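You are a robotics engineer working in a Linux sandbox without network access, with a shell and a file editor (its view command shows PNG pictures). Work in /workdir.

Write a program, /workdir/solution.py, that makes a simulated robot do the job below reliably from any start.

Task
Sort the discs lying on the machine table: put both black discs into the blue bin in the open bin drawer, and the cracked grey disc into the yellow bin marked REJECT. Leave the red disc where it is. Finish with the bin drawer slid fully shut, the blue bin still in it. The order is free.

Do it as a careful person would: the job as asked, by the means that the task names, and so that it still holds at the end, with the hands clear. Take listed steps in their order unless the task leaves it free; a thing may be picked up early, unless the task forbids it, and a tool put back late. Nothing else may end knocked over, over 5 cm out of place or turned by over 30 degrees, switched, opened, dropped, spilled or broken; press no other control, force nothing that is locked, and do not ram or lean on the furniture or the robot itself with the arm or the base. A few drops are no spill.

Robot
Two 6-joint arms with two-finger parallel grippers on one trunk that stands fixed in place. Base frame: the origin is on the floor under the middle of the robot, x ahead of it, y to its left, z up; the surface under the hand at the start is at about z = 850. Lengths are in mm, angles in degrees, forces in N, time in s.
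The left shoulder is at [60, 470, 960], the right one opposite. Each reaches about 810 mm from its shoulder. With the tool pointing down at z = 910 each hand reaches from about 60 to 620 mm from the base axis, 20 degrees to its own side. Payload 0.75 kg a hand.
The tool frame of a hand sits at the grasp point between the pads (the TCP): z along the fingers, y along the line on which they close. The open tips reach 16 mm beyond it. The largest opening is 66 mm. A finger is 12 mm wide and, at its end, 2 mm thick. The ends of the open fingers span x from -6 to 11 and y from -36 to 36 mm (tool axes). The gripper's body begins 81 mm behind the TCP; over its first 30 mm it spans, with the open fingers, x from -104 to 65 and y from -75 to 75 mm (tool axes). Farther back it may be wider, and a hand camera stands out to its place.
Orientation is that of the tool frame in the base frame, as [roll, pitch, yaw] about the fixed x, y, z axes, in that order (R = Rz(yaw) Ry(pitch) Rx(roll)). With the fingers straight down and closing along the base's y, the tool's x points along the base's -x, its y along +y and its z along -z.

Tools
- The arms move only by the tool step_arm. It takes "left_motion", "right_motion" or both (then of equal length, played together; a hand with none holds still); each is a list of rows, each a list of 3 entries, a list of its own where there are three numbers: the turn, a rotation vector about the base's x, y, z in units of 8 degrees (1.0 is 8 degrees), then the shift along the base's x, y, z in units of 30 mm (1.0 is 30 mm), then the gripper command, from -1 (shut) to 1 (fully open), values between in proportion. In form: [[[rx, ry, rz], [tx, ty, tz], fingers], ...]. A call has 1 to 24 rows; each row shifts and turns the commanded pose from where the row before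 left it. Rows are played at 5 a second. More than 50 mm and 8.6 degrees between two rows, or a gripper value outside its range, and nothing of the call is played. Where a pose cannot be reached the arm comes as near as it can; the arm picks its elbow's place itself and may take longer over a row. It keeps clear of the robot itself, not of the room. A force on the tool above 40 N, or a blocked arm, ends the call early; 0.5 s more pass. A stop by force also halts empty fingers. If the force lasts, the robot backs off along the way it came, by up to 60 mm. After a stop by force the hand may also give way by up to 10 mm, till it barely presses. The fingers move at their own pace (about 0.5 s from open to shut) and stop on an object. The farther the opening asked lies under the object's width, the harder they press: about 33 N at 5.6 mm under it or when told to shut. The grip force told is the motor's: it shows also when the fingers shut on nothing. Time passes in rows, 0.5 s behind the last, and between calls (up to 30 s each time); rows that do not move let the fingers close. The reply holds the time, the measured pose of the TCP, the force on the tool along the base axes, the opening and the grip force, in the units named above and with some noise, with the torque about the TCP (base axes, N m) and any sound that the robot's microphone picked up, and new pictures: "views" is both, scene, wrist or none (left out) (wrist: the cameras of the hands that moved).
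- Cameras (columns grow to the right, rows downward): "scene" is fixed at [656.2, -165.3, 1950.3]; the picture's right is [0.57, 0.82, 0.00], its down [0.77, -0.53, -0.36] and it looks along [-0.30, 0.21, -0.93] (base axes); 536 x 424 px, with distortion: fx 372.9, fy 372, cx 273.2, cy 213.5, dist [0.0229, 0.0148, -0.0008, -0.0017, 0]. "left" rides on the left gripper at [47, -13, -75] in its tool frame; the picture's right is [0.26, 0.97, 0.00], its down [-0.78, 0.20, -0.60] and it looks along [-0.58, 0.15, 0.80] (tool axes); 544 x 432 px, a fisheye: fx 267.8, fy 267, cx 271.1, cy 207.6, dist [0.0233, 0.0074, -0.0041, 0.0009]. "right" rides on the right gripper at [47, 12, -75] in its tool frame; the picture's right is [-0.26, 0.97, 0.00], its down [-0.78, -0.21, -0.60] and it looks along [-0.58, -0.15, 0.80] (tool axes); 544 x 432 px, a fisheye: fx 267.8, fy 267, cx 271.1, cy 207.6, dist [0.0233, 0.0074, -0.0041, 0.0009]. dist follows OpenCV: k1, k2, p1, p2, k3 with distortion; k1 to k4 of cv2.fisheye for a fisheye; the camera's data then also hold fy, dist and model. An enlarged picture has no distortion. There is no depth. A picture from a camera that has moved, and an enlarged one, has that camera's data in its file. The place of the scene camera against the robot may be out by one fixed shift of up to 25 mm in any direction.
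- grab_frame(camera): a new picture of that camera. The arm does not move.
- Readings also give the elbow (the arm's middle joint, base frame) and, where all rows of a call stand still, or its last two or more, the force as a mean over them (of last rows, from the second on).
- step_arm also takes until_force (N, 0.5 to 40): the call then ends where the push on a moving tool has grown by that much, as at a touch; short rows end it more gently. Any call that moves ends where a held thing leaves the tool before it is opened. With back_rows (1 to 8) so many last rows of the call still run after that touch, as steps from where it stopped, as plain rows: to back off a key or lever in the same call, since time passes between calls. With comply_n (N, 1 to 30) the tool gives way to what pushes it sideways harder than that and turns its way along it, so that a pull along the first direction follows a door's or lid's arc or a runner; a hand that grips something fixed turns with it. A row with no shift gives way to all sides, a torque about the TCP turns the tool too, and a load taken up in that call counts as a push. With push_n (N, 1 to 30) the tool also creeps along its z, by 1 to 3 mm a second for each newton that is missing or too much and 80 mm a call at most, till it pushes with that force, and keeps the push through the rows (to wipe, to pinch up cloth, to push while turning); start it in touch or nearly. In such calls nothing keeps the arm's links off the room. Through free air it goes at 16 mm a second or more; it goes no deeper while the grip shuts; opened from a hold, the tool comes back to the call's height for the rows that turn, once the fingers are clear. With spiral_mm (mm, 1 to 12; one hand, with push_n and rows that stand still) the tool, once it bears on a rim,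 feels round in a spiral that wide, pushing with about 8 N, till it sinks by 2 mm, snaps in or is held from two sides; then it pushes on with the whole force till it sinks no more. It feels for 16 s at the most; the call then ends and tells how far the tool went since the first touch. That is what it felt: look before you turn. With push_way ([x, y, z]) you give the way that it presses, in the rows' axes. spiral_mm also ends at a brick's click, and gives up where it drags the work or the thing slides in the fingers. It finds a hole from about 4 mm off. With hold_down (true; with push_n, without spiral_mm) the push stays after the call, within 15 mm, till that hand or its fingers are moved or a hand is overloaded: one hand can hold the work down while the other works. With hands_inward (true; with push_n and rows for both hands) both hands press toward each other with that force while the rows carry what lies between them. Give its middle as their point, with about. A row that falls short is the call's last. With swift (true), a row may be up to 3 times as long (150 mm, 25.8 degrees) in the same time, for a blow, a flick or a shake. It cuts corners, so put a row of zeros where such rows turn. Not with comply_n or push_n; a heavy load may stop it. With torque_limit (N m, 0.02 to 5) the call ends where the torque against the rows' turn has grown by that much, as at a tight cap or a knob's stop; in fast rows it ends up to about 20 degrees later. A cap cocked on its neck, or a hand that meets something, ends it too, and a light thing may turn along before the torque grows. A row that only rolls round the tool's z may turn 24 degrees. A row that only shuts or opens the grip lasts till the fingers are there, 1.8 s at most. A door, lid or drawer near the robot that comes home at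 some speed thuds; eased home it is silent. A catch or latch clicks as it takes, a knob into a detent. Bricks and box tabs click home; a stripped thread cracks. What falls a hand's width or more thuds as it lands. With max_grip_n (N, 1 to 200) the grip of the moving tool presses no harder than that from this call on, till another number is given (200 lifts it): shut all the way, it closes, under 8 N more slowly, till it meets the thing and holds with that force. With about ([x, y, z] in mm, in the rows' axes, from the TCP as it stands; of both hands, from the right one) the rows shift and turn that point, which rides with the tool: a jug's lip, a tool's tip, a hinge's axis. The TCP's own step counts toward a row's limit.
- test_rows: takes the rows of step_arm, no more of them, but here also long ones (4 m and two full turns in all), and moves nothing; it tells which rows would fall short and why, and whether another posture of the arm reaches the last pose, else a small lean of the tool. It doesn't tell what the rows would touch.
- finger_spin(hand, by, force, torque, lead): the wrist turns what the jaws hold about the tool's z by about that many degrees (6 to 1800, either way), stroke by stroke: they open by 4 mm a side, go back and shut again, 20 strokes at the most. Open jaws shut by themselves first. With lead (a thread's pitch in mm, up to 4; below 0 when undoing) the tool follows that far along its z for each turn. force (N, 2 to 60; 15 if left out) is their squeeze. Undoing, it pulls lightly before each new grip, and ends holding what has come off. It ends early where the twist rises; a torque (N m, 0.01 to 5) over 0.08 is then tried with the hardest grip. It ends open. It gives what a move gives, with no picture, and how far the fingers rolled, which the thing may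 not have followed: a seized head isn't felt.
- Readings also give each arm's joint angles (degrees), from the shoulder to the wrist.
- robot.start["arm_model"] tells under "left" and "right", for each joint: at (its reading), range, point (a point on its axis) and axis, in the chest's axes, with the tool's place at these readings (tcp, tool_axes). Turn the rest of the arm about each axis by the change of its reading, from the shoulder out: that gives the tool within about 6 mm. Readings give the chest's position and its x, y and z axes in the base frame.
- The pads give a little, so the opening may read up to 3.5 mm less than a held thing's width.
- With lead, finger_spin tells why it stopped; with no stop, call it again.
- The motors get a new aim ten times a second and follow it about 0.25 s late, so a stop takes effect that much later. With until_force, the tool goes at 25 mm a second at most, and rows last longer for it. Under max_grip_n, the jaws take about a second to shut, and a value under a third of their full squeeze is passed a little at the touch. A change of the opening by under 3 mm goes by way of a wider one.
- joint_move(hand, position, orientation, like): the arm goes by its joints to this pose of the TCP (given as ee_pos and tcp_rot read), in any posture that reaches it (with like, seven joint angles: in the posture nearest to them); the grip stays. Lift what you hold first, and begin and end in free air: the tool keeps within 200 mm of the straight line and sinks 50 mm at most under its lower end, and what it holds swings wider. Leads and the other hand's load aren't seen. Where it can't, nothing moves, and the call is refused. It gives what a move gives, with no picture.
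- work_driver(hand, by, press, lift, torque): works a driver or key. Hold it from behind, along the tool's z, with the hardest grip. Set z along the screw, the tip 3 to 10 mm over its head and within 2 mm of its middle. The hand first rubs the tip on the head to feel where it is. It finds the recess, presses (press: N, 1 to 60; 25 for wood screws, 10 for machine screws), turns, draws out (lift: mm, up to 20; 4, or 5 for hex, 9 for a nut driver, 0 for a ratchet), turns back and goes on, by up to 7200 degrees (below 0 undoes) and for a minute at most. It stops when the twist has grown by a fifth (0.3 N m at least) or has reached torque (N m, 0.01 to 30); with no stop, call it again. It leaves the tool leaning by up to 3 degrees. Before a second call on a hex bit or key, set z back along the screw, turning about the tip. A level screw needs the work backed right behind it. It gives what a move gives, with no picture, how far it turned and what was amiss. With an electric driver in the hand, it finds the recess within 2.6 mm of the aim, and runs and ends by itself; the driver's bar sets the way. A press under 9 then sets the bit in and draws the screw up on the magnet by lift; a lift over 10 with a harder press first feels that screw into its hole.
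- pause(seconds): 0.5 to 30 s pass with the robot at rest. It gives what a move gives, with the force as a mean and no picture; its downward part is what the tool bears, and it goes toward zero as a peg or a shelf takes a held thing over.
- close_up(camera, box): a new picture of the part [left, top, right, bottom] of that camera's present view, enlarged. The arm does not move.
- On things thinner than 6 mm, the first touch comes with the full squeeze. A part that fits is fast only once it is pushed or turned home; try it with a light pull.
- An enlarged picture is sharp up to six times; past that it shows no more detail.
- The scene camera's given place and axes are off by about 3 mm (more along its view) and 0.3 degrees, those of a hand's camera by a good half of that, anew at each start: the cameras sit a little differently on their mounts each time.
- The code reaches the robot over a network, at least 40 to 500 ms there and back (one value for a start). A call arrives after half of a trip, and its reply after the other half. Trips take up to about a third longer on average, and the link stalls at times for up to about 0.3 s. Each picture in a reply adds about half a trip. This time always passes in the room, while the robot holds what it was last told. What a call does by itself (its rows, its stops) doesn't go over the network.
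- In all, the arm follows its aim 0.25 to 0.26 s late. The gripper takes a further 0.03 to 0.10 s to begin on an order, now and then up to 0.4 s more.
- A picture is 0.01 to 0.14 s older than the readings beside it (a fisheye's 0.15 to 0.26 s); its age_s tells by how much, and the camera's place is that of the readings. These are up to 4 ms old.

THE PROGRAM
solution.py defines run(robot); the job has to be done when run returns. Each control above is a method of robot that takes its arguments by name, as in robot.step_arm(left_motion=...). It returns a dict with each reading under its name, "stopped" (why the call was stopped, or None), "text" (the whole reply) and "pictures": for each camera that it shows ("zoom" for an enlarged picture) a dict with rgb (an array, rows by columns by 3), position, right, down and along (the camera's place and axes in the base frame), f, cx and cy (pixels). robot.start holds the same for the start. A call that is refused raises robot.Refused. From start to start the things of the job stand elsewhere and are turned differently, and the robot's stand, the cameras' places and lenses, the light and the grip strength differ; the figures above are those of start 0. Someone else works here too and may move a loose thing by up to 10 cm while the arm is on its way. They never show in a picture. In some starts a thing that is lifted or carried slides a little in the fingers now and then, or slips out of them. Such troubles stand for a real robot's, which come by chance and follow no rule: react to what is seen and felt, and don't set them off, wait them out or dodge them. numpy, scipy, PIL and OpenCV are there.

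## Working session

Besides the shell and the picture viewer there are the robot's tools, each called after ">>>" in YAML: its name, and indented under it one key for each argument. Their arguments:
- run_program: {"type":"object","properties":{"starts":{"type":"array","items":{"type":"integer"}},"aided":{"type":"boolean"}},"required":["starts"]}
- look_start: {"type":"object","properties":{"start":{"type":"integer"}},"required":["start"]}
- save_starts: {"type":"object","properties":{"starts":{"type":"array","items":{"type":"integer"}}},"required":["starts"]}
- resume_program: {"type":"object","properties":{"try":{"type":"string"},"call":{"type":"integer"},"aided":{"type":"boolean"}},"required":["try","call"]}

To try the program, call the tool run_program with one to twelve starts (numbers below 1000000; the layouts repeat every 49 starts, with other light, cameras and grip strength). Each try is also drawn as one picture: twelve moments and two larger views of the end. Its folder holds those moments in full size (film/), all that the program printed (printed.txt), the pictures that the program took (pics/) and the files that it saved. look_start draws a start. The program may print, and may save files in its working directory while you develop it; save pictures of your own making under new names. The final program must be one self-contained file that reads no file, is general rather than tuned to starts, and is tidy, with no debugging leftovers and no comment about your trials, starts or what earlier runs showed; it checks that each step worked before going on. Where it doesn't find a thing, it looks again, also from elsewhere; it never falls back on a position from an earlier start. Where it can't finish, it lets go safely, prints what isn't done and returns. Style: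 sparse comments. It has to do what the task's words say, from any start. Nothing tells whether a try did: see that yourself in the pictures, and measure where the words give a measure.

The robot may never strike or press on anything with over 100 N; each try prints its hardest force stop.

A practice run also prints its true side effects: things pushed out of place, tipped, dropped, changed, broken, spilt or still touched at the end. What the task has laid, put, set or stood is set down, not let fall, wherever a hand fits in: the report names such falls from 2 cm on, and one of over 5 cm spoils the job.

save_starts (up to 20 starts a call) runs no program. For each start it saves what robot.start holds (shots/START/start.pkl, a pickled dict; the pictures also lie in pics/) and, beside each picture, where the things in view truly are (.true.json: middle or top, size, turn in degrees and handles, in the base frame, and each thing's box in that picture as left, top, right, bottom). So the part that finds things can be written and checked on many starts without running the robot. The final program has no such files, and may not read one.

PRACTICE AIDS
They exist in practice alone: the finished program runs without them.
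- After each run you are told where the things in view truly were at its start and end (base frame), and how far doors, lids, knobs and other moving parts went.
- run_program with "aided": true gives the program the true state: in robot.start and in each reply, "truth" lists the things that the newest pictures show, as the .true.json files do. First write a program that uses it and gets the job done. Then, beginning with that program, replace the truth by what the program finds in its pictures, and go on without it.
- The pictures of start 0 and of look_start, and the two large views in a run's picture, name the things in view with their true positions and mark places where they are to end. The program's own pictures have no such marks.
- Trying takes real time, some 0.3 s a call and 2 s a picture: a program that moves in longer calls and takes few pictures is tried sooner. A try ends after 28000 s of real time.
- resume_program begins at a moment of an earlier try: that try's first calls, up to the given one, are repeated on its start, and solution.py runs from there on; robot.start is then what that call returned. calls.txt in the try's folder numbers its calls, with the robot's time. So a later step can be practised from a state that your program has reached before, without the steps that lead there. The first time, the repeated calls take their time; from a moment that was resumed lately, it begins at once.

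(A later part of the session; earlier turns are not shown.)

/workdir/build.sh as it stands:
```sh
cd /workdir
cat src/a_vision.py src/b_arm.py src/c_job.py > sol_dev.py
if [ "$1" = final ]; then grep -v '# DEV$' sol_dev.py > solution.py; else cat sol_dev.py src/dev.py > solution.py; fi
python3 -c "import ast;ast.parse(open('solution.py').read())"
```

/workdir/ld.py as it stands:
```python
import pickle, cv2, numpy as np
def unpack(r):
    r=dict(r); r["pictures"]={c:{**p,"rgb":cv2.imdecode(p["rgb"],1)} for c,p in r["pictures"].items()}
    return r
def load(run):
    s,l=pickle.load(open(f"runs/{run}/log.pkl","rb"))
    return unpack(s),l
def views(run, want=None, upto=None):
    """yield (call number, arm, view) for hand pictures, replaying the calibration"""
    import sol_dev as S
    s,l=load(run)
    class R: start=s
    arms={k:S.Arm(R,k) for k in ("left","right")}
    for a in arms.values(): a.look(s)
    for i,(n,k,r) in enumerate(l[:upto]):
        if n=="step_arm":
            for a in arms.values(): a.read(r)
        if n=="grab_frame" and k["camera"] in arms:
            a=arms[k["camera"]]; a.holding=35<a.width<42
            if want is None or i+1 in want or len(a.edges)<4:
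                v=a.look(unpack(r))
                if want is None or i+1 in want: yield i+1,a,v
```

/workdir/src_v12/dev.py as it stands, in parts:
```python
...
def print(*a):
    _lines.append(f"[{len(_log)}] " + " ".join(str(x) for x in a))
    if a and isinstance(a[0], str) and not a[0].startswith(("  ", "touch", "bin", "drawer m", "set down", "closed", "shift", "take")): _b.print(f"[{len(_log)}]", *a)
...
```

>>> run_program:
  starts: [35,36,37,38,39,40,41,42,43,44,45,46]

```text
start 35: the program ran to its end; ended at 488 s after 261 calls; force stops 1, the hardest at 40 N; side effects: none; picture: runs/021_start35/film.png
truly, at the start (base frame, mm): black disc middle [422.0, 18.0, 852.0], turned -121.0 degrees; blue bin middle [664.0, 337.0, 902.0], turned -90.0 degrees; black disc middle [360.0, 163.0, 852.0], turned 66.0 degrees; grey disc middle [287.0, -205.0, 852.0], turned -150.0 degrees; parts bin middle [492.0, -280.0, 889.0], turned -15.0 degrees; bin drawer middle [649.0, 200.0, 884.0], slid to 170.0 (shut 0.0, open 170.0); red disc middle [315.0, 400.0, 852.0], turned -90.0 degrees
truly, at the end (base frame, mm): black disc middle [829.0, 345.0, 872.0], turned 180.0 degrees; blue bin middle [831.0, 338.0, 902.0], turned -90.0 degrees; black disc middle [839.0, 342.0, 867.0], turned 7.0 degrees; grey disc middle [565.0, -246.0, 855.0], turned -158.0 degrees; parts bin middle [565.0, -246.0, 889.0], turned -11.0 degrees; bin drawer middle [819.0, 200.0, 884.0], slid to -0.0 (shut 0.0, open 170.0); red disc middle [315.0, 400.0, 852.0], turned -90.0 degrees
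truly, parts that move: bin drawer slides from 0 (shut) to 170 (open) mm: 170 at the start, 0 to 170 on the way, -0 at the end; suction pen button slides from 0 (shut) to 3 (open) mm: -0 at the start, -0 to -0 on the way, -0 at the end; top machine drawer slides from 0 (shut) to 360 (open) mm: 0 at the start, 0 to 0 on the way, 0 at the end; upper locking lever turns from 0 (shut) to 42 (open) degrees: -0 at the start, -0 to -0 on the way, -0 at the end; lower locking lever turns from 0 (shut) to 36 (open) degrees: 0 at the start, 0 to 0 on the way, 0 at the end; lower machine drawer slides from 0 (shut) to 360 (open) mm: 0 at the start, 0 to 0 on the way, 0 at the end
Looking again: the yellow bin has been moved
Done: the discs are sorted and the drawer is shut.

start 36: the program ran to its end; ended at 418 s after 241 calls; force stops 1, the hardest at 40 N; side effects: stock black was dropped, not set down; black disc was let fall 6 cm into its place; picture: runs/021_start36/film.png
truly, at the start (base frame, mm): black disc middle [280.0, -68.0, 852.0], turned 59.0 degrees; blue bin middle [664.0, 337.0, 902.0], turned -90.0 degrees; black disc middle [459.0, 193.0, 852.0], turned 4.0 degrees; grey disc middle [423.0, -171.0, 852.0], turned 94.0 degrees; parts bin middle [474.0, -396.0, 889.0], turned 175.0 degrees; bin drawer middle [649.0, 200.0, 884.0], slid to 170.0 (shut 0.0, open 170.0); red disc middle [362.0, 326.0, 852.0], turned -90.0 degrees
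truly, at the end (base frame, mm): black disc middle [829.0, 343.0, 872.0], turned -6.0 degrees; blue bin middle [834.0, 337.0, 902.0], turned -90.0 degrees; black disc middle [837.0, 351.0, 867.0], turned -53.0 degrees; grey disc middle [467.0, -391.0, 855.0], turned 72.0 degrees; parts bin middle [474.0, -396.0, 889.0], turned 175.0 degrees; bin drawer middle [819.0, 200.0, 884.0], slid to -0.0 (shut 0.0, open 170.0)
truly, parts that move: bin drawer slides from 0 (shut) to 170 (open) mm: 170 at the start, 0 to 170 on the way, -0 at the end; suction pen button slides from 0 (shut) to 3 (open) mm: -0 at the start, -0 to -0 on the way, -0 at the end; top machine drawer slides from 0 (shut) to 360 (open) mm: 0 at the start, 0 to 0 on the way, 0 at the end; upper locking lever turns from 0 (shut) to 42 (open) degrees: -0 at the start, -0 to -0 on the way, -0 at the end; lower locking lever turns from 0 (shut) to 36 (open) degrees: 0 at the start, 0 to 0 on the way, 0 at the end; second cupboard door turns from 0 (shut) to 110 (open) degrees: 0 at the start, 0 to 0 on the way, 0 at the end
The black disc slipped out of the fingers at the blue bin.
Done: the discs are sorted and the drawer is shut.

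start 37: the program ran to its end; ended at 376 s after 232 calls; force stops 2, the hardest at 40 N; side effects: stock black was dropped, not set down; black disc was let fall 11 cm into its place; picture: runs/021_start37/film.png
truly, at the start (base frame, mm): black disc middle [344.0, 206.0, 852.0], turned -35.0 degrees; blue bin middle [655.0, 334.0, 902.0], turned 90.0 degrees; black disc middle [341.0, 307.0, 852.0], turned 171.0 degrees; grey disc middle [365.0, -190.0, 852.0], turned -26.0 degrees; parts bin middle [496.0, -133.0, 889.0], turned 40.0 degrees; bin drawer middle [649.0, 200.0, 884.0], slid to 170.0 (shut 0.0, open 170.0); red disc middle [394.0, 400.0, 852.0], turned -90.0 degrees
truly, at the end (base frame, mm): black disc middle [843.0, 335.0, 871.0], turned -111.0 degrees; blue bin middle [824.0, 334.0, 902.0], turned 91.0 degrees; black disc middle [811.0, 335.0, 867.0], turned 103.0 degrees; grey disc middle [494.0, -140.0, 855.0], turned 0.0 degrees; parts bin middle [496.0, -135.0, 889.0], turned 40.0 degrees; bin drawer middle [819.0, 200.0, 884.0], slid to -0.0 (shut 0.0, open 170.0); red disc middle [394.0, 400.0, 852.0], turned -90.0 degrees
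truly, parts that move: bin drawer slides from 0 (shut) to 170 (open) mm: 170 at the start, 0 to 170 on the way, -0 at the end; suction pen button slides from 0 (shut) to 3 (open) mm: -0 at the start, -0 to -0 on the way, -0 at the end; top machine drawer slides from 0 (shut) to 360 (open) mm: 0 at the start, 0 to 0 on the way, 0 at the end; upper locking lever turns from 0 (shut) to 42 (open) degrees: -0 at the start, -0 to -0 on the way, -0 at the end; lower locking lever turns from 0 (shut) to 36 (open) degrees: 0 at the start, 0 to 0 on the way, 0 at the end; second cupboard door turns from 0 (shut) to 110 (open) degrees: 0 at the start, 0 to 0 on the way, 0 at the end
The black disc slipped out of the fingers at the blue bin.
Done: the discs are sorted and the drawer is shut.

start 38: the program ran to its end; ended at 446 s after 260 calls; force stops 2, the hardest at 40 N; side effects: stock black was dropped, not set down; black disc was let fall 8 cm into its place; picture: runs/021_start38/film.png
truly, at the start (base frame, mm): black disc middle [425.0, 180.0, 852.0], turned 174.0 degrees; blue bin middle [713.0, 337.0, 902.0], turned -90.0 degrees; black disc middle [341.0, 304.0, 852.0], turned -10.0 degrees; grey disc middle [343.0, 104.0, 852.0], turned -178.0 degrees; parts bin middle [498.0, -135.0, 889.0], turned 16.0 degrees; bin drawer middle [699.0, 200.0, 884.0], slid to 170.0 (shut 0.0, open 170.0); red disc middle [412.0, 525.0, 852.0], turned -90.0 degrees
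truly, at the end (base frame, mm): black disc middle [905.0, 349.0, 872.0], turned -158.0 degrees; blue bin middle [880.0, 338.0, 902.0], turned -90.0 degrees; black disc middle [897.0, 345.0, 867.0], turned -85.0 degrees; grey disc middle [432.0, -208.0, 855.0], turned 174.0 degrees; parts bin middle [441.0, -206.0, 889.0], turned 20.0 degrees; bin drawer middle [869.0, 200.0, 884.0], slid to -0.0 (shut 0.0, open 170.0); red disc middle [412.0, 525.0, 852.0], turned -90.0 degrees
truly, parts that move: bin drawer slides from 0 (shut) to 170 (open) mm: 170 at the start, 0 to 170 on the way, -0 at the end; top machine drawer slides from 0 (shut) to 360 (open) mm: 0 at the start, 0 to 0 on the way, 0 at the end; suction pen button slides from 0 (shut) to 3 (open) mm: -0 at the start, -0 to -0 on the way, -0 at the end; upper locking lever turns from 0 (shut) to 42 (open) degrees: -0 at the start, -0 to -0 on the way, -0 at the end; lower locking lever turns from 0 (shut) to 36 (open) degrees: 0 at the start, 0 to 0 on the way, 0 at the end; first cupboard door turns from 0 (shut) to 110 (open) degrees: 0 at the start, 0 to 0 on the way, 0 at the end; second cupboard door turns from 0 (shut) to 110 (open) degrees: 0 at the start, 0 to 0 on the way, 0 at the end
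Looking again: the yellow bin has been moved
The black disc slipped out of the fingers at the blue bin.
Done: the discs are sorted and the drawer is shut.

start 39: the program ran to its end; ended at 452 s after 248 calls; force stops 2, the hardest at 40 N; side effects: none; picture: runs/021_start39/film.png
truly, at the start (base frame, mm): black disc middle [339.0, 88.0, 852.0], turned -141.0 degrees; blue bin middle [663.0, 287.0, 902.0], turned -90.0 degrees; black disc middle [322.0, 426.0, 852.0], turned 60.0 degrees; grey disc middle [424.0, -92.0, 852.0], turned -177.0 degrees; parts bin middle [457.0, -245.0, 889.0], turned 132.0 degrees; bin drawer middle [649.0, 150.0, 884.0], slid to 170.0 (shut 0.0, open 170.0); red disc middle [362.0, 497.0, 852.0], turned -90.0 degrees
truly, at the end (base frame, mm): black disc middle [843.0, 288.0, 867.0], turned 159.0 degrees; blue bin middle [834.0, 287.0, 902.0], turned -90.0 degrees; black disc middle [845.0, 289.0, 872.0], turned -32.0 degrees; grey disc middle [454.0, -240.0, 855.0], turned 106.0 degrees; parts bin middle [457.0, -245.0, 889.0], turned 131.0 degrees; bin drawer middle [819.0, 150.0, 884.0], slid to -0.0 (shut 0.0, open 170.0); red disc middle [362.0, 497.0, 852.0], turned -90.0 degrees
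truly, parts that move: bin drawer slides from 0 (shut) to 170 (open) mm: 170 at the start, 0 to 170 on the way, -0 at the end; suction pen button slides from 0 (shut) to 3 (open) mm: -0 at the start, -0 to -0 on the way, -0 at the end; top machine drawer slides from 0 (shut) to 360 (open) mm: 0 at the start, 0 to 0 on the way, 0 at the end; upper locking lever turns from 0 (shut) to 42 (open) degrees: -0 at the start, -0 to -0 on the way, -0 at the end; lower locking lever turns from 0 (shut) to 36 (open) degrees: 0 at the start, 0 to 0 on the way, 0 at the end
Done: the discs are sorted and the drawer is shut.

start 40: the program ran to its end; ended at 402 s after 231 calls; force stops 1, the hardest at 40 N; side effects: none; picture: runs/021_start40/film.png
truly, at the start (base frame, mm): black disc middle [308.0, 54.0, 852.0], turned 152.0 degrees; blue bin middle [713.0, 337.0, 902.0], turned -90.0 degrees; black disc middle [440.0, 200.0, 852.0], turned -39.0 degrees; grey disc middle [406.0, -4.0, 852.0], turned -144.0 degrees; parts bin middle [494.0, -361.0, 889.0], turned 15.0 degrees; bin drawer middle [699.0, 200.0, 884.0], slid to 170.0 (shut 0.0, open 170.0); red disc middle [412.0, 362.0, 852.0], turned -90.0 degrees
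truly, at the end (base frame, mm): black disc middle [897.0, 344.0, 867.0], turned 92.0 degrees; blue bin middle [878.0, 338.0, 902.0], turned -90.0 degrees; black disc middle [899.0, 340.0, 872.0], turned -114.0 degrees; grey disc middle [488.0, -364.0, 855.0], turned -159.0 degrees; parts bin middle [492.0, -359.0, 889.0], turned 15.0 degrees; bin drawer middle [869.0, 200.0, 884.0], slid to -0.0 (shut 0.0, open 170.0)
truly, parts that move: bin drawer slides from 0 (shut) to 170 (open) mm: 170 at the start, 0 to 170 on the way, -0 at the end; top machine drawer slides from 0 (shut) to 360 (open) mm: 0 at the start, 0 to 0 on the way, 0 at the end; suction pen button slides from 0 (shut) to 3 (open) mm: -0 at the start, -0 to -0 on the way, -0 at the end; lower machine drawer slides from 0 (shut) to 360 (open) mm: 0 at the start, 0 to 0 on the way, 0 at the end; second cupboard door turns from 0 (shut) to 110 (open) degrees: 0 at the start, 0 to 0 on the way, 0 at the end; upper locking lever turns from 0 (shut) to 42 (open) degrees: -0 at the start, -0 to -0 on the way, -0 at the end; lower locking lever turns from 0 (shut) to 36 (open) degrees: 0 at the start, 0 to 0 on the way, 0 at the end
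Done: the discs are sorted and the drawer is shut.

start 41: the program ran to its end; ended at 496 s after 268 calls; force stops 1, the hardest at 40 N; side effects: black disc was let fall 2 cm into its place; picture: runs/021_start41/film.png
truly, at the start (base frame, mm): black disc middle [511.0, 165.0, 852.0], turned 94.0 degrees; blue bin middle [713.0, 387.0, 902.0], turned -90.0 degrees; black disc middle [500.0, 370.0, 852.0], turned -107.0 degrees; grey disc middle [494.0, -69.0, 852.0], turned -98.0 degrees; parts bin middle [520.0, -189.0, 889.0], turned -39.0 degrees; bin drawer middle [699.0, 250.0, 884.0], slid to 170.0 (shut 0.0, open 170.0); red disc middle [530.0, 450.0, 852.0], turned -90.0 degrees
truly, at the end (base frame, mm): black disc middle [904.0, 391.0, 872.0], turned -9.0 degrees; blue bin middle [883.0, 387.0, 902.0], turned -90.0 degrees; black disc middle [908.0, 394.0, 867.0], turned 169.0 degrees; grey disc middle [564.0, -256.0, 855.0], turned -153.0 degrees; parts bin middle [567.0, -261.0, 889.0], turned -40.0 degrees; bin drawer middle [869.0, 250.0, 884.0], slid to -0.0 (shut 0.0, open 170.0)
truly, parts that move: bin drawer slides from 0 (shut) to 170 (open) mm: 170 at the start, 0 to 170 on the way, -0 at the end; top machine drawer slides from 0 (shut) to 360 (open) mm: 0 at the start, 0 to 0 on the way, 0 at the end; suction pen button slides from 0 (shut) to 3 (open) mm: -0 at the start, -0 to -0 on the way, -0 at the end; upper locking lever turns from 0 (shut) to 42 (open) degrees: -0 at the start, -0 to -0 on the way, -0 at the end; lower locking lever turns from 0 (shut) to 36 (open) degrees: 0 at the start, 0 to 0 on the way, 0 at the end
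Looking again: the yellow bin has been moved
The black disc slipped out of the fingers at the blue bin.
Done: the discs are sorted and the drawer is shut.

start 42: the program ran to its end; ended at 375 s after 240 calls; force stops 0; side effects: none; picture: runs/021_start42/film.png
truly, at the start (base frame, mm): black disc middle [341.0, 144.0, 852.0], turned -138.0 degrees; blue bin middle [713.0, 387.0, 902.0], turned -90.0 degrees; black disc middle [539.0, 429.0, 852.0], turned -64.0 degrees; grey disc middle [427.0, 109.0, 852.0], turned -30.0 degrees; parts bin middle [517.0, -121.0, 889.0], turned -107.0 degrees; bin drawer middle [699.0, 250.0, 884.0], slid to 170.0 (shut 0.0, open 170.0); red disc middle [412.0, 532.0, 852.0], turned -90.0 degrees
truly, at the end (base frame, mm): black disc middle [878.0, 400.0, 867.0], turned 160.0 degrees; blue bin middle [879.0, 387.0, 902.0], turned -90.0 degrees; black disc middle [883.0, 390.0, 872.0], turned -154.0 degrees; grey disc middle [515.0, -129.0, 855.0], turned 9.0 degrees; parts bin middle [518.0, -121.0, 889.0], turned -107.0 degrees; bin drawer middle [869.0, 250.0, 884.0], slid to -0.0 (shut 0.0, open 170.0); red disc middle [412.0, 532.0, 852.0], turned -90.0 degrees
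truly, parts that move: bin drawer slides from 0 (shut) to 170 (open) mm: 170 at the start, 0 to 170 on the way, -0 at the end; top machine drawer slides from 0 (shut) to 360 (open) mm: 0 at the start, 0 to 0 on the way, 0 at the end; upper locking lever turns from 0 (shut) to 42 (open) degrees: -0 at the start, -0 to -0 on the way, -0 at the end; lower locking lever turns from 0 (shut) to 36 (open) degrees: 0 at the start, 0 to 0 on the way, 0 at the end; second cupboard door turns from 0 (shut) to 110 (open) degrees: 0 at the start, 0 to 0 on the way, 0 at the end; suction pen button slides from 0 (shut) to 3 (open) mm: -0 at the start, -0 to -0 on the way, -0 at the end
Done: the discs are sorted and the drawer is shut.

start 43: the program ran to its end; ended at 424 s after 249 calls; force stops 0; side effects: none; picture: runs/021_start43/film.png
truly, at the start (base frame, mm): black disc middle [359.0, 70.0, 852.0], turned -32.0 degrees; blue bin middle [663.0, 337.0, 902.0], turned -90.0 degrees; black disc middle [381.0, 341.0, 852.0], turned -106.0 degrees; grey disc middle [480.0, -15.0, 852.0], turned 75.0 degrees; parts bin middle [473.0, -190.0, 889.0], turned -107.0 degrees; bin drawer middle [649.0, 200.0, 884.0], slid to 170.0 (shut 0.0, open 170.0); red disc middle [428.0, 400.0, 852.0], turned -90.0 degrees
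truly, at the end (base frame, mm): black disc middle [837.0, 336.0, 867.0], turned -88.0 degrees; blue bin middle [830.0, 338.0, 902.0], turned -90.0 degrees; black disc middle [828.0, 340.0, 872.0], turned 179.0 degrees; grey disc middle [468.0, -198.0, 855.0], turned 120.0 degrees; parts bin middle [475.0, -190.0, 889.0], turned -107.0 degrees; bin drawer middle [819.0, 200.0, 884.0], slid to -0.0 (shut 0.0, open 170.0)
truly, parts that move: bin drawer slides from 0 (shut) to 170 (open) mm: 170 at the start, 0 to 170 on the way, -0 at the end; top machine drawer slides from 0 (shut) to 360 (open) mm: 0 at the start, 0 to 0 on the way, 0 at the end; suction pen button slides from 0 (shut) to 3 (open) mm: -0 at the start, -0 to -0 on the way, -0 at the end; upper locking lever turns from 0 (shut) to 42 (open) degrees: -0 at the start, -0 to -0 on the way, -0 at the end; lower locking lever turns from 0 (shut) to 36 (open) degrees: 0 at the start, 0 to 0 on the way, 0 at the end; second cupboard door turns from 0 (shut) to 110 (open) degrees: 0 at the start, 0 to 0 on the way, 0 at the end
Done: the discs are sorted and the drawer is shut.

start 44: the program ran to its end; ended at 553 s after 299 calls; force stops 1, the hardest at 40 N; side effects: none; picture: runs/021_start44/film.png
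truly, at the start (base frame, mm): black disc middle [489.0, -111.0, 852.0], turned 170.0 degrees; blue bin middle [663.0, 337.0, 902.0], turned -90.0 degrees; black disc middle [417.0, 170.0, 852.0], turned 172.0 degrees; grey disc middle [340.0, -101.0, 852.0], turned -58.0 degrees; parts bin middle [497.0, -263.0, 889.0], turned 67.0 degrees; bin drawer middle [649.0, 200.0, 884.0], slid to 170.0 (shut 0.0, open 170.0); red disc middle [362.0, 252.0, 852.0], turned -90.0 degrees
truly, at the end (base frame, mm): black disc middle [830.0, 343.0, 872.0], turned 125.0 degrees; blue bin middle [829.0, 338.0, 902.0], turned -90.0 degrees; black disc middle [831.0, 340.0, 867.0], turned 98.0 degrees; grey disc middle [499.0, -267.0, 855.0], turned -22.0 degrees; parts bin middle [497.0, -263.0, 889.0], turned 67.0 degrees; bin drawer middle [819.0, 200.0, 884.0], slid to -0.0 (shut 0.0, open 170.0)
truly, parts that move: bin drawer slides from 0 (shut) to 170 (open) mm: 170 at the start, 0 to 170 on the way, -0 at the end; top machine drawer slides from 0 (shut) to 360 (open) mm: 0 at the start, 0 to 0 on the way, 0 at the end; suction pen button slides from 0 (shut) to 3 (open) mm: -0 at the start, -0 to -0 on the way, -0 at the end; upper locking lever turns from 0 (shut) to 42 (open) degrees: -0 at the start, -0 to -0 on the way, -0 at the end; lower locking lever turns from 0 (shut) to 36 (open) degrees: 0 at the start, 0 to 0 on the way, 0 at the end; second cupboard door turns from 0 (shut) to 110 (open) degrees: 0 at the start, 0 to 0 on the way, 0 at the end
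Done: the discs are sorted and the drawer is shut.

start 45: the program ran to its end; ended at 454 s after 241 calls; force stops 1, the hardest at 40 N; side effects: none; picture: runs/021_start45/film.png
truly, at the start (base frame, mm): black disc middle [543.0, 83.0, 852.0], turned -51.0 degrees; blue bin middle [713.0, 387.0, 902.0], turned -90.0 degrees; black disc middle [508.0, 316.0, 852.0], turned -11.0 degrees; grey disc middle [437.0, -7.0, 852.0], turned 13.0 degrees; parts bin middle [530.0, -183.0, 889.0], turned 173.0 degrees; bin drawer middle [699.0, 250.0, 884.0], slid to 170.0 (shut 0.0, open 170.0); red disc middle [525.0, 450.0, 852.0], turned -90.0 degrees
truly, at the end (base frame, mm): black disc middle [892.0, 393.0, 872.0], turned -124.0 degrees; blue bin middle [878.0, 386.0, 902.0], turned -90.0 degrees; black disc middle [886.0, 394.0, 867.0], turned -83.0 degrees; grey disc middle [524.0, -182.0, 855.0], turned -23.0 degrees; parts bin middle [530.0, -184.0, 889.0], turned 173.0 degrees; bin drawer middle [869.0, 250.0, 884.0], slid to -0.0 (shut 0.0, open 170.0)
truly, parts that move: bin drawer slides from 0 (shut) to 170 (open) mm: 170 at the start, 0 to 170 on the way, -0 at the end; top machine drawer slides from 0 (shut) to 360 (open) mm: 0 at the start, 0 to 0 on the way, 0 at the end; suction pen button slides from 0 (shut) to 3 (open) mm: -0 at the start, -0 to -0 on the way, -0 at the end; upper locking lever turns from 0 (shut) to 42 (open) degrees: -0 at the start, -0 to -0 on the way, -0 at the end; lower locking lever turns from 0 (shut) to 36 (open) degrees: 0 at the start, 0 to 0 on the way, 0 at the end
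Done: the discs are sorted and the drawer is shut.

start 46: the program ran to its end; ended at 543 s after 323 calls; force stops 0; side effects: stock black was dropped, not set down; black disc was let fall 10 cm into its place; picture: runs/021_start46/film.png
truly, at the start (base frame, mm): black disc middle [445.0, 59.0, 852.0], turned -72.0 degrees; blue bin middle [663.0, 337.0, 902.0], turned -90.0 degrees; black disc middle [311.0, 441.0, 852.0], turned -49.0 degrees; grey disc middle [353.0, 43.0, 852.0], turned 142.0 degrees; parts bin middle [451.0, -194.0, 889.0], turned -84.0 degrees; bin drawer middle [649.0, 200.0, 884.0], slid to 170.0 (shut 0.0, open 170.0); red disc middle [362.0, 502.0, 852.0], turned -90.0 degrees
truly, at the end (base frame, mm): black disc middle [855.0, 337.0, 867.0], turned 123.0 degrees; blue bin middle [831.0, 337.0, 902.0], turned -90.0 degrees; black disc middle [823.0, 325.0, 870.0], turned 55.0 degrees; grey disc middle [448.0, -203.0, 855.0], turned -152.0 degrees; parts bin middle [452.0, -194.0, 889.0], turned -84.0 degrees; bin drawer middle [819.0, 200.0, 884.0], slid to -0.0 (shut 0.0, open 170.0); red disc middle [362.0, 502.0, 852.0], turned -90.0 degrees
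truly, parts that move: bin drawer slides from 0 (shut) to 170 (open) mm: 170 at the start, 0 to 170 on the way, -0 at the end; top machine drawer slides from 0 (shut) to 360 (open) mm: 0 at the start, 0 to 0 on the way, 0 at the end; suction pen button slides from 0 (shut) to 3 (open) mm: -0 at the start, -0 to -0 on the way, -0 at the end; second cupboard door turns from 0 (shut) to 110 (open) degrees: 0 at the start, 0 to 0 on the way, 0 at the end; upper locking lever turns from 0 (shut) to 42 (open) degrees: -0 at the start, -0 to -0 on the way, -0 at the end; lower locking lever turns from 0 (shut) to 36 (open) degrees: 0 at the start, 0 to 0 on the way, 0 at the end; first cupboard door turns from 0 (shut) to 110 (open) degrees: 0 at the start, 0 to 0 on the way, 0 at the end
Looking again: the disc slipped out of the fingers
Looking again: the disc slipped out of the fingers
The black disc slipped out of the fingers at the blue bin.
Done: the discs are sorted and the drawer is shut.
```

```bash
cd /workdir && bash build.sh
```

```text
(no output)
```

>>> run_program:
  starts: [36,37,38,46]

```text
start 36: the program ran to its end; ended at 407 s after 240 calls; force stops 0; side effects: none; picture: runs/022_start36/film.png
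truly, at the start (base frame, mm): black disc middle [280.0, -68.0, 852.0], turned 59.0 degrees; blue bin middle [664.0, 337.0, 902.0], turned -90.0 degrees; black disc middle [459.0, 193.0, 852.0], turned 4.0 degrees; grey disc middle [423.0, -171.0, 852.0], turned 94.0 degrees; parts bin middle [474.0, -396.0, 889.0], turned 175.0 degrees; bin drawer middle [649.0, 200.0, 884.0], slid to 170.0 (shut 0.0, open 170.0); red disc middle [362.0, 326.0, 852.0], turned -90.0 degrees
truly, at the end (base frame, mm): black disc middle [825.0, 339.0, 872.0], turned -1.0 degrees; blue bin middle [834.0, 337.0, 902.0], turned -90.0 degrees; black disc middle [835.0, 338.0, 867.0], turned -86.0 degrees; grey disc middle [465.0, -391.0, 855.0], turned 72.0 degrees; parts bin middle [473.0, -396.0, 889.0], turned 175.0 degrees; bin drawer middle [819.0, 200.0, 884.0], slid to -0.0 (shut 0.0, open 170.0)
truly, parts that move: bin drawer slides from 0 (shut) to 170 (open) mm: 170 at the start, 0 to 170 on the way, -0 at the end; suction pen button slides from 0 (shut) to 3 (open) mm: -0 at the start, -0 to -0 on the way, -0 at the end; top machine drawer slides from 0 (shut) to 360 (open) mm: 0 at the start, 0 to 0 on the way, 0 at the end; upper locking lever turns from 0 (shut) to 42 (open) degrees: -0 at the start, -0 to -0 on the way, -0 at the end; lower locking lever turns from 0 (shut) to 36 (open) degrees: 0 at the start, 0 to 0 on the way, 0 at the end; second cupboard door turns from 0 (shut) to 110 (open) degrees: 0 at the start, 0 to 0 on the way, 0 at the end
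[240] Done: the discs are sorted and the drawer is shut.

start 37: the program ran to its end; ended at 385 s after 241 calls; force stops 2, the hardest at 40 N; side effects: none; picture: runs/022_start37/film.png
truly, at the start (base frame, mm): black disc middle [344.0, 206.0, 852.0], turned -35.0 degrees; blue bin middle [655.0, 334.0, 902.0], turned 90.0 degrees; black disc middle [341.0, 307.0, 852.0], turned 171.0 degrees; grey disc middle [365.0, -190.0, 852.0], turned -26.0 degrees; parts bin middle [496.0, -133.0, 889.0], turned 40.0 degrees; bin drawer middle [649.0, 200.0, 884.0], slid to 170.0 (shut 0.0, open 170.0); red disc middle [394.0, 400.0, 852.0], turned -90.0 degrees
truly, at the end (base frame, mm): black disc middle [833.0, 336.0, 872.0], turned -113.0 degrees; blue bin middle [822.0, 334.0, 902.0], turned 90.0 degrees; black disc middle [841.0, 332.0, 867.0], turned 96.0 degrees; grey disc middle [497.0, -140.0, 855.0], turned 1.0 degrees; parts bin middle [497.0, -135.0, 889.0], turned 40.0 degrees; bin drawer middle [819.0, 200.0, 884.0], slid to -0.0 (shut 0.0, open 170.0); red disc middle [394.0, 400.0, 852.0], turned -90.0 degrees
truly, parts that move: bin drawer slides from 0 (shut) to 170 (open) mm: 170 at the start, 0 to 170 on the way, -0 at the end; suction pen button slides from 0 (shut) to 3 (open) mm: -0 at the start, -0 to -0 on the way, -0 at the end; top machine drawer slides from 0 (shut) to 360 (open) mm: 0 at the start, 0 to 0 on the way, 0 at the end; upper locking lever turns from 0 (shut) to 42 (open) degrees: -0 at the start, -0 to -0 on the way, -0 at the end; lower locking lever turns from 0 (shut) to 36 (open) degrees: 0 at the start, 0 to 0 on the way, 0 at the end
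[59] STOP stopped in row 1 (right hand): the force on the tool passed its limit at 40 N (the readings are from after the stop); the commanded pose is now the me
[173] STOP stopped in row 1 (left hand): the force on the tool passed its limit at 40 N (the readings are from after the stop); the commanded pose is now the mea
[241] Done: the discs are sorted and the drawer is shut.

start 38: the program ran to its end; ended at 481 s after 296 calls; force stops 2, the hardest at 40 N; side effects: none; picture: runs/022_start38/film.png
truly, at the start (base frame, mm): black disc middle [425.0, 180.0, 852.0], turned 174.0 degrees; blue bin middle [713.0, 337.0, 902.0], turned -90.0 degrees; black disc middle [341.0, 304.0, 852.0], turned -10.0 degrees; grey disc middle [343.0, 104.0, 852.0], turned -178.0 degrees; parts bin middle [498.0, -135.0, 889.0], turned 16.0 degrees; bin drawer middle [699.0, 200.0, 884.0], slid to 170.0 (shut 0.0, open 170.0); red disc middle [412.0, 525.0, 852.0], turned -90.0 degrees
truly, at the end (base frame, mm): black disc middle [899.0, 343.0, 872.0], turned 98.0 degrees; blue bin middle [880.0, 338.0, 902.0], turned -90.0 degrees; black disc middle [901.0, 344.0, 867.0], turned -82.0 degrees; grey disc middle [492.0, -138.0, 855.0], turned 144.0 degrees; parts bin middle [498.0, -135.0, 889.0], turned 16.0 degrees; bin drawer middle [869.0, 200.0, 884.0], slid to -0.0 (shut 0.0, open 170.0); red disc middle [412.0, 525.0, 852.0], turned -90.0 degrees
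truly, parts that move: bin drawer slides from 0 (shut) to 170 (open) mm: 170 at the start, 0 to 170 on the way, -0 at the end; top machine drawer slides from 0 (shut) to 360 (open) mm: 0 at the start, 0 to 0 on the way, 0 at the end; suction pen button slides from 0 (shut) to 3 (open) mm: -0 at the start, -0 to -0 on the way, -0 at the end; second cupboard door turns from 0 (shut) to 110 (open) degrees: 0 at the start, 0 to 0 on the way, 0 at the end; upper locking lever turns from 0 (shut) to 42 (open) degrees: -0 at the start, -0 to -0 on the way, -0 at the end; lower locking lever turns from 0 (shut) to 36 (open) degrees: 0 at the start, 0 to 0 on the way, 0 at the end; first cupboard door turns from 0 (shut) to 110 (open) degrees: 0 at the start, 0 to 0 on the way, 0 at the end
[66] Looking again: the disc slipped out of the fingers
[176] STOP stopped in row 1 (left hand): the force on the tool passed its limit at 40 N (the readings are from after the stop); the commanded pose is now the mea
[286] STOP stopped in row 1 (left hand): the force on the tool passed its limit at 40 N (the readings are from after the stop); the commanded pose is now the mea
[296] Done: the discs are sorted and the drawer is shut.

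start 46: the program ran to its end; ended at 452 s after 260 calls; force stops 1, the hardest at 40 N; side effects: none; picture: runs/022_start46/film.png
truly, at the start (base frame, mm): black disc middle [445.0, 59.0, 852.0], turned -72.0 degrees; blue bin middle [663.0, 337.0, 902.0], turned -90.0 degrees; black disc middle [311.0, 441.0, 852.0], turned -49.0 degrees; grey disc middle [353.0, 43.0, 852.0], turned 142.0 degrees; parts bin middle [451.0, -194.0, 889.0], turned -84.0 degrees; bin drawer middle [649.0, 200.0, 884.0], slid to 170.0 (shut 0.0, open 170.0); red disc middle [362.0, 502.0, 852.0], turned -90.0 degrees
truly, at the end (base frame, mm): black disc middle [833.0, 341.0, 872.0], turned -133.0 degrees; blue bin middle [831.0, 337.0, 902.0], turned -90.0 degrees; black disc middle [845.0, 335.0, 867.0], turned -140.0 degrees; grey disc middle [454.0, -295.0, 855.0], turned 175.0 degrees; parts bin middle [456.0, -285.0, 889.0], turned -85.0 degrees; bin drawer middle [819.0, 200.0, 884.0], slid to -0.0 (shut 0.0, open 170.0); red disc middle [362.0, 502.0, 852.0], turned -90.0 degrees
truly, parts that move: bin drawer slides from 0 (shut) to 170 (open) mm: 170 at the start, 0 to 170 on the way, -0 at the end; top machine drawer slides from 0 (shut) to 360 (open) mm: 0 at the start, 0 to 0 on the way, 0 at the end; suction pen button slides from 0 (shut) to 3 (open) mm: -0 at the start, -0 to -0 on the way, -0 at the end; upper locking lever turns from 0 (shut) to 42 (open) degrees: -0 at the start, -0 to -0 on the way, -0 at the end; lower locking lever turns from 0 (shut) to 36 (open) degrees: 0 at the start, 0 to 0 on the way, 0 at the end; first cupboard door turns from 0 (shut) to 110 (open) degrees: 0 at the start, 0 to 0 on the way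, 0 at the end; second cupboard door turns from 0 (shut) to 110 (open) degrees: 0 at the start, 0 to 0 on the way, 0 at the end; lower machine drawer slides from 0 (shut) to 360 (open) mm: 0 at the start, 0 to 0 on the way, 0 at the end
[46] Looking again: the yellow bin has been moved
[250] STOP stopped in row 1 (left hand): the force on the tool passed its limit at 40 N (the readings are from after the stop); the commanded pose is now the mea
[260] Done: the discs are sorted and the drawer is shut.
```

```bash
cd /workdir && cat > t27.py <<'E'
import glob
from ld import *
np.set_printoptions(precision=0, suppress=True, linewidth=220)
tot=0
for f in sorted(glob.glob("runs/*/log.pkl")):
    run=f.split("/")[1]
    if int(run[:3])<9 or int(run[:3]) in (15,16,17): continue
    s,l=load(run); tot+=1
    held={"left":None,"right":None}; last={}
    for i,(n,k,r) in enumerate(l):
        if n!="step_arm": continue
        side="left" if "left_motion" in k else "right"
        M=k[side+"_motion"]; w=r[side+"_gripper_width"]
        if M[-1][2]>-1: held[side]=None
        elif held[side] is None and 34<w<43: held[side]=(r["clock"],w)
        elif held[side] and w<30:
            p=last[side]
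            print(run,i+1,side[0],"grip w%.1f; before: w%.1f F%.0f"%(held[side][1],p[side+"_gripper_width"],p[side+"_finger_force"]),np.array(p[side+"_ee_pos"]),"->",np.array(r[side+"_ee_pos"]),"force",np.array(r[side+"_ft_force"]),"rows",len(M),(r["stopped"] or "no stop")[:18],[r[q] for q in r if "sound" in q or "hear" in q or "micro" in q])
            held[side]=None
        last[side]=r
print(tot)
E
python3 t27.py
```

```text
009_start1 50 l grip w39.2; before: w39.0 F33 [342. 247. 986.] -> [345. 246. 990.] force [ 7. -5.  4.] rows 14 stopped in row 1 ( []
009_start1 84 l grip w38.8; before: w38.7 F33 [675. 406. 987.] -> [676. 406. 988.] force [-5.  1. -2.] rows 3 stopped in row 1 ( ['thud']
009_start30 102 l grip w38.8; before: w38.8 F33 [703. 342. 925.] -> [708. 340. 914.] force [-29.   6.  -4.] rows 3 no stop []
009_start30 134 l grip w38.7; before: w38.7 F33 [ 384.   -6. 1014.] -> [605. 208. 996.] force [-17.   9.  -8.] rows 17 stopped in row 14  []
011_start1 123 l grip w38.8; before: w38.8 F33 [529. 399. 890.] -> [712. 399. 919.] force [-32.   3.  -3.] rows 9 no stop []
014_start51 157 l grip w39.2; before: w38.4 F31 [473. 292. 895.] -> [619. 294. 970.] force [24. -7.  5.] rows 10 stopped in row 9 ( []
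014_start56 179 l grip w38.7; before: w38.7 F28 [483. 343. 900.] -> [514. 339. 967.] force [15. -5.  1.] rows 9 stopped in row 5 ( []
014_start57 215 l grip w38.7; before: w38.7 F33 [475. -26. 879.] -> [446.  52. 898.] force [-12.  16.  -2.] rows 6 stopped in row 6 ( []
014_start58 118 l grip w39.2; before: w39.2 F22 [341. 251. 889.] -> [378. 262. 899.] force [ 8. -4. -1.] rows 4 stopped in row 4 ( []
018_start61 230 l grip w39.0; before: w39.1 F26 [480. 293. 892.] -> [506. 346. 889.] force [-6.  2. -3.] rows 5 stopped in row 5 ( []
018_start63 58 l grip w39.0; before: w39.0 F23 [268. 331. 882.] -> [348. 314. 896.] force [ 8. -5.  2.] rows 6 stopped in row 6 ( []
018_start65 114 l grip w38.9; before: w38.9 F33 [ 328. -109.  881.] -> [370.  61. 880.] force [  9. -16.  -2.] rows 8 no stop []
018_start71 125 l grip w38.7; before: w38.6 F26 [530. 296. 887.] -> [715. 296. 921.] force [15. -5.  4.] rows 10 stopped in row 10  []
018_start71 240 l grip w38.6; before: w39.2 F27 [490. 220. 895.] -> [523. 296. 884.] force [-7.  3. -2.] rows 4 stopped in row 4 ( []
019_start73 128 l grip w38.4; before: w38.4 F33 [490. 338. 890.] -> [490. 340. 946.] force [ 7. -2.  6.] rows 10 stopped in row 5 ( []
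019_start74 188 l grip w38.7; before: w38.7 F21 [437. 206. 896.] -> [475. 291. 891.] force [ 6. -3.  2.] rows 4 stopped in row 4 ( []
019_start75 180 l grip w39.1; before: w39.1 F20 [396. 205. 897.] -> [432. 271. 890.] force [-2.  1. -1.] rows 4 stopped in row 4 ( []
019_start76 204 l grip w39.1; before: w36.6 F13 [468. 168. 879.] -> [468. 168. 880.] force [-7.  6. -2.] rows 1 stopped in row 1 ( []
020_start101 178 l grip w38.8; before: w38.8 F22 [391. 177. 901.] -> [450. 285. 889.] force [-4.  4. -2.] rows 5 stopped in row 5 ( []
020_start101 228 l grip w39.0; before: w38.6 F22 [650. 342. 921.] -> [650. 342. 917.] force [-3.  0. -1.] rows 3 stopped in row 1 ( []
020_start119 209 l grip w39.5; before: w39.4 F25 [477. 342. 902.] -> [636. 344. 955.] force [-7.  1. -6.] rows 9 stopped in row 9 ( []
022_start38 65 r grip w38.5; before: w38.5 F33 [339. 104. 882.] -> [325.  12. 897.] force [12. 20. -2.] rows 4 no stop []
85
```

View /workdir/runs/021_start46/film.png

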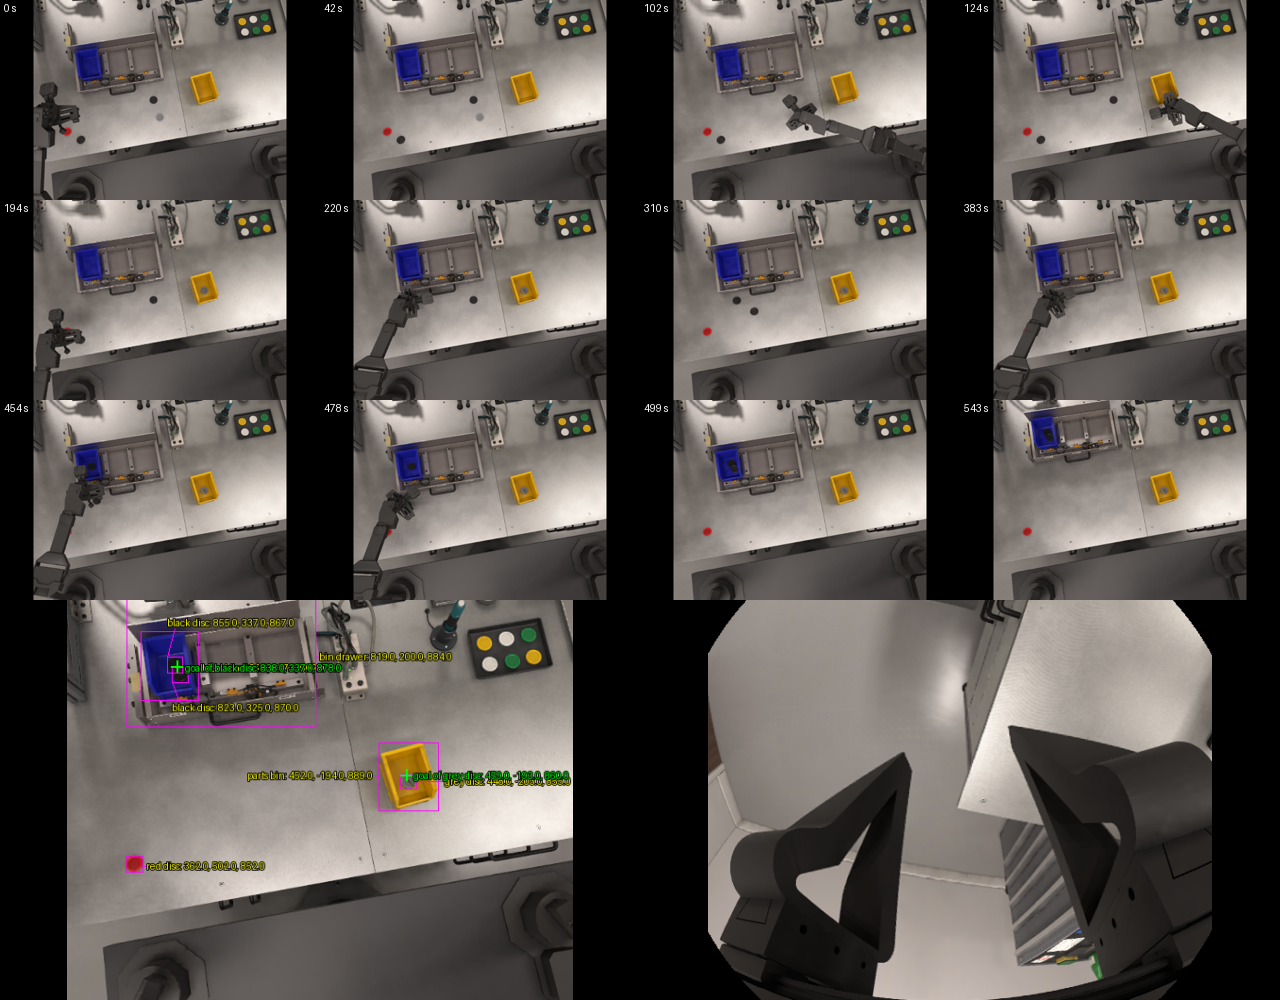

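```bash
cd /workdir && cat > t28.py <<'E'
import glob,sys
from ld import *
H=[]
for f in sorted(glob.glob("runs/*/log.pkl")):
    run=f.split("/")[1]
    if int(run[:3])<int(sys.argv[1]) or int(run[:3]) in (15,16,17): continue
    s,l=load(run)
    cur={"left":None,"right":None}
    for i,(n,k,r) in enumerate(l):
        if n!="step_arm": continue
        side="left" if "left_motion" in k else "right"
        M=k[side+"_motion"]; w=r[side+"_gripper_width"]; F=r[side+"_finger_force"]
        if M[-1][2]>-1: cur[side]=None
        elif cur[side] is None and 34<w<43: cur[side]=[run,side,i+1,False,[(r["clock"],w,F)]]; H.append(cur[side])
        elif cur[side]:
            cur[side][4].append((r["clock"],w,F))
            if w<30: cur[side][3]=True; cur[side]=None
print(len(H),"holds")
for run,side,i,slip,seq in H:
    a=np.array(seq); b=a[:-1] if slip else a
    if slip or np.ptp(b[:,2])>2 or np.ptp(b[:,1])>0.6:
        print("SLIP" if slip else "    ",run,side[0],i," ".join("%.1f/%.0f"%(w,F) for t,w,F in seq))
print("first forces",np.percentile([h[4][0][2] for h in H],[0,5,25,50,75,100]))
E
python3 t28.py 9
```

```text
276 holds
SLIP 009_start1 l 47 39.2/33 39.2/33 39.0/33 0.1/26
SLIP 009_start1 l 77 38.8/33 38.8/32 38.8/33 38.7/33 38.7/33 38.7/33 0.2/26
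     009_start3 r 49 38.7/32 39.5/0 38.5/33 38.5/32 38.5/33 38.5/33 38.5/33 38.5/33 38.5/33 38.5/33 38.5/33 38.5/33
     009_start3 l 91 39.1/33 39.1/33 39.1/33 39.1/33 39.1/33 39.1/32 39.1/32 39.1/34 39.1/33 39.1/33 39.1/33 38.3/32 38.3/32 38.3/32 38.3/32 38.3/32 38.3/32 38.3/32 38.3/33
SLIP 009_start30 l 92 38.8/33 38.8/33 38.8/33 38.8/33 38.8/33 38.8/33 38.8/33 38.8/33 38.8/33 15.6/0
SLIP 009_start30 l 131 38.7/33 38.7/33 38.7/33 0.0/26
SLIP 011_start1 l 113 38.8/33 38.8/32 39.5/0 38.8/33 38.8/33 38.8/33 28.7/0
     011_start4 r 194 38.8/33 38.8/33 38.8/33 38.8/33 37.9/32 37.9/32 37.9/32 38.0/33 38.0/32 38.0/33 38.6/32
     011_start5 l 171 38.9/30 38.9/30 38.9/30 39.5/0 38.9/30 38.9/30 38.9/30 38.9/30 38.9/30
     012_start9 r 60 38.8/33 38.8/33 38.8/33 39.5/0 39.2/33 39.2/33 39.2/33 39.2/33 39.2/33
     013_start24 l 80 39.3/22 39.2/22 39.3/0 39.0/22 39.0/22 39.0/21 39.0/22 39.0/22 39.0/22 39.0/22
     013_start28 l 191 39.2/26 39.2/27 39.2/27 39.2/27 39.2/26 39.2/27 38.6/26 38.6/26 38.6/26 38.6/26
SLIP 014_start51 l 147 39.2/33 39.2/33 39.2/33 38.4/31 38.4/32 38.4/31 0.0/25
     014_start54 r 59 38.8/34 38.8/33 38.8/33 38.8/33 40.0/0 38.7/33 38.9/33 38.9/32 38.9/33 38.9/33
     014_start54 l 115 39.5/33 39.5/33 39.5/33 39.5/33 39.5/32 39.5/33 38.9/33 38.9/33 38.9/32
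     014_start54 l 171 38.9/33 38.9/33 38.9/33 39.3/0 38.9/32 38.9/33 38.9/33 38.9/33 38.9/33
     014_start56 r 57 38.5/28 38.5/28 39.5/0 38.8/27 38.9/28 38.9/28 38.9/28 38.8/28 38.8/28 38.8/28 38.8/28
SLIP 014_start56 l 169 38.7/28 38.7/28 38.7/28 38.7/27 38.7/28 38.7/28 0.0/22
SLIP 014_start57 l 211 38.7/34 38.7/33 38.7/33 0.0/26
SLIP 014_start58 l 114 39.2/22 39.2/22 39.2/22 0.0/18
SLIP 018_start61 l 222 39.0/26 38.8/26 38.8/26 38.8/26 39.1/26 0.0/20
SLIP 018_start63 l 55 39.0/23 39.0/23 0.0/16
     018_start63 l 154 39.0/23 39.0/23 39.7/0 39.2/23 39.2/23 39.2/23 39.2/23 39.2/23 39.2/23 39.2/23
SLIP 018_start65 l 111 38.9/33 38.9/33 29.3/0
SLIP 018_start71 l 115 38.7/27 38.7/28 38.7/27 38.6/26 38.6/26 38.6/26 0.2/22
SLIP 018_start71 l 231 38.6/27 38.6/27 38.6/27 38.6/27 38.6/27 39.2/27 0.1/21
SLIP 019_start73 l 118 38.4/33 38.4/33 38.4/33 38.4/33 38.4/33 38.4/33 0.0/25
SLIP 019_start74 l 180 38.7/21 38.7/21 38.7/20 38.7/21 38.7/21 0.0/16
SLIP 019_start75 l 174 39.1/20 39.1/20 39.1/20 39.1/20 0.1/15
SLIP 019_start76 l 200 39.1/33 39.1/33 36.6/13 0.0/26
     019_start79 l 176 39.0/30 39.0/30 39.0/30 38.7/30 38.7/29 38.7/29 38.2/29 38.2/29 38.2/29
     019_start82 r 59 39.2/29 39.8/0 38.9/29 38.9/29 38.9/29 38.9/29 38.9/29 38.9/29 38.9/29
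SLIP 020_start101 l 172 38.8/21 38.8/22 38.8/22 38.8/22 0.0/17
SLIP 020_start101 l 217 39.0/22 39.0/22 39.0/23 39.0/22 39.0/22 39.0/22 38.6/22 0.1/17
SLIP 020_start119 l 199 39.5/25 39.5/25 39.5/25 39.5/25 39.5/25 39.4/25 0.1/19
     022_start36 l 114 39.0/33 39.0/33 39.0/33 39.0/32 39.0/33 39.8/0 39.0/33 39.0/33 39.0/33 39.0/33 39.0/33
SLIP 022_start38 r 60 38.5/33 38.5/33 38.5/32 38.5/33 28.9/0
     022_start38 l 176 42.9/3 39.0/33 39.0/33 39.0/32 39.0/32 38.6/32 38.6/32 38.6/33 38.6/32
first forces [ 2.9   20.975 26.875 32.7   33.    33.7  ]
```

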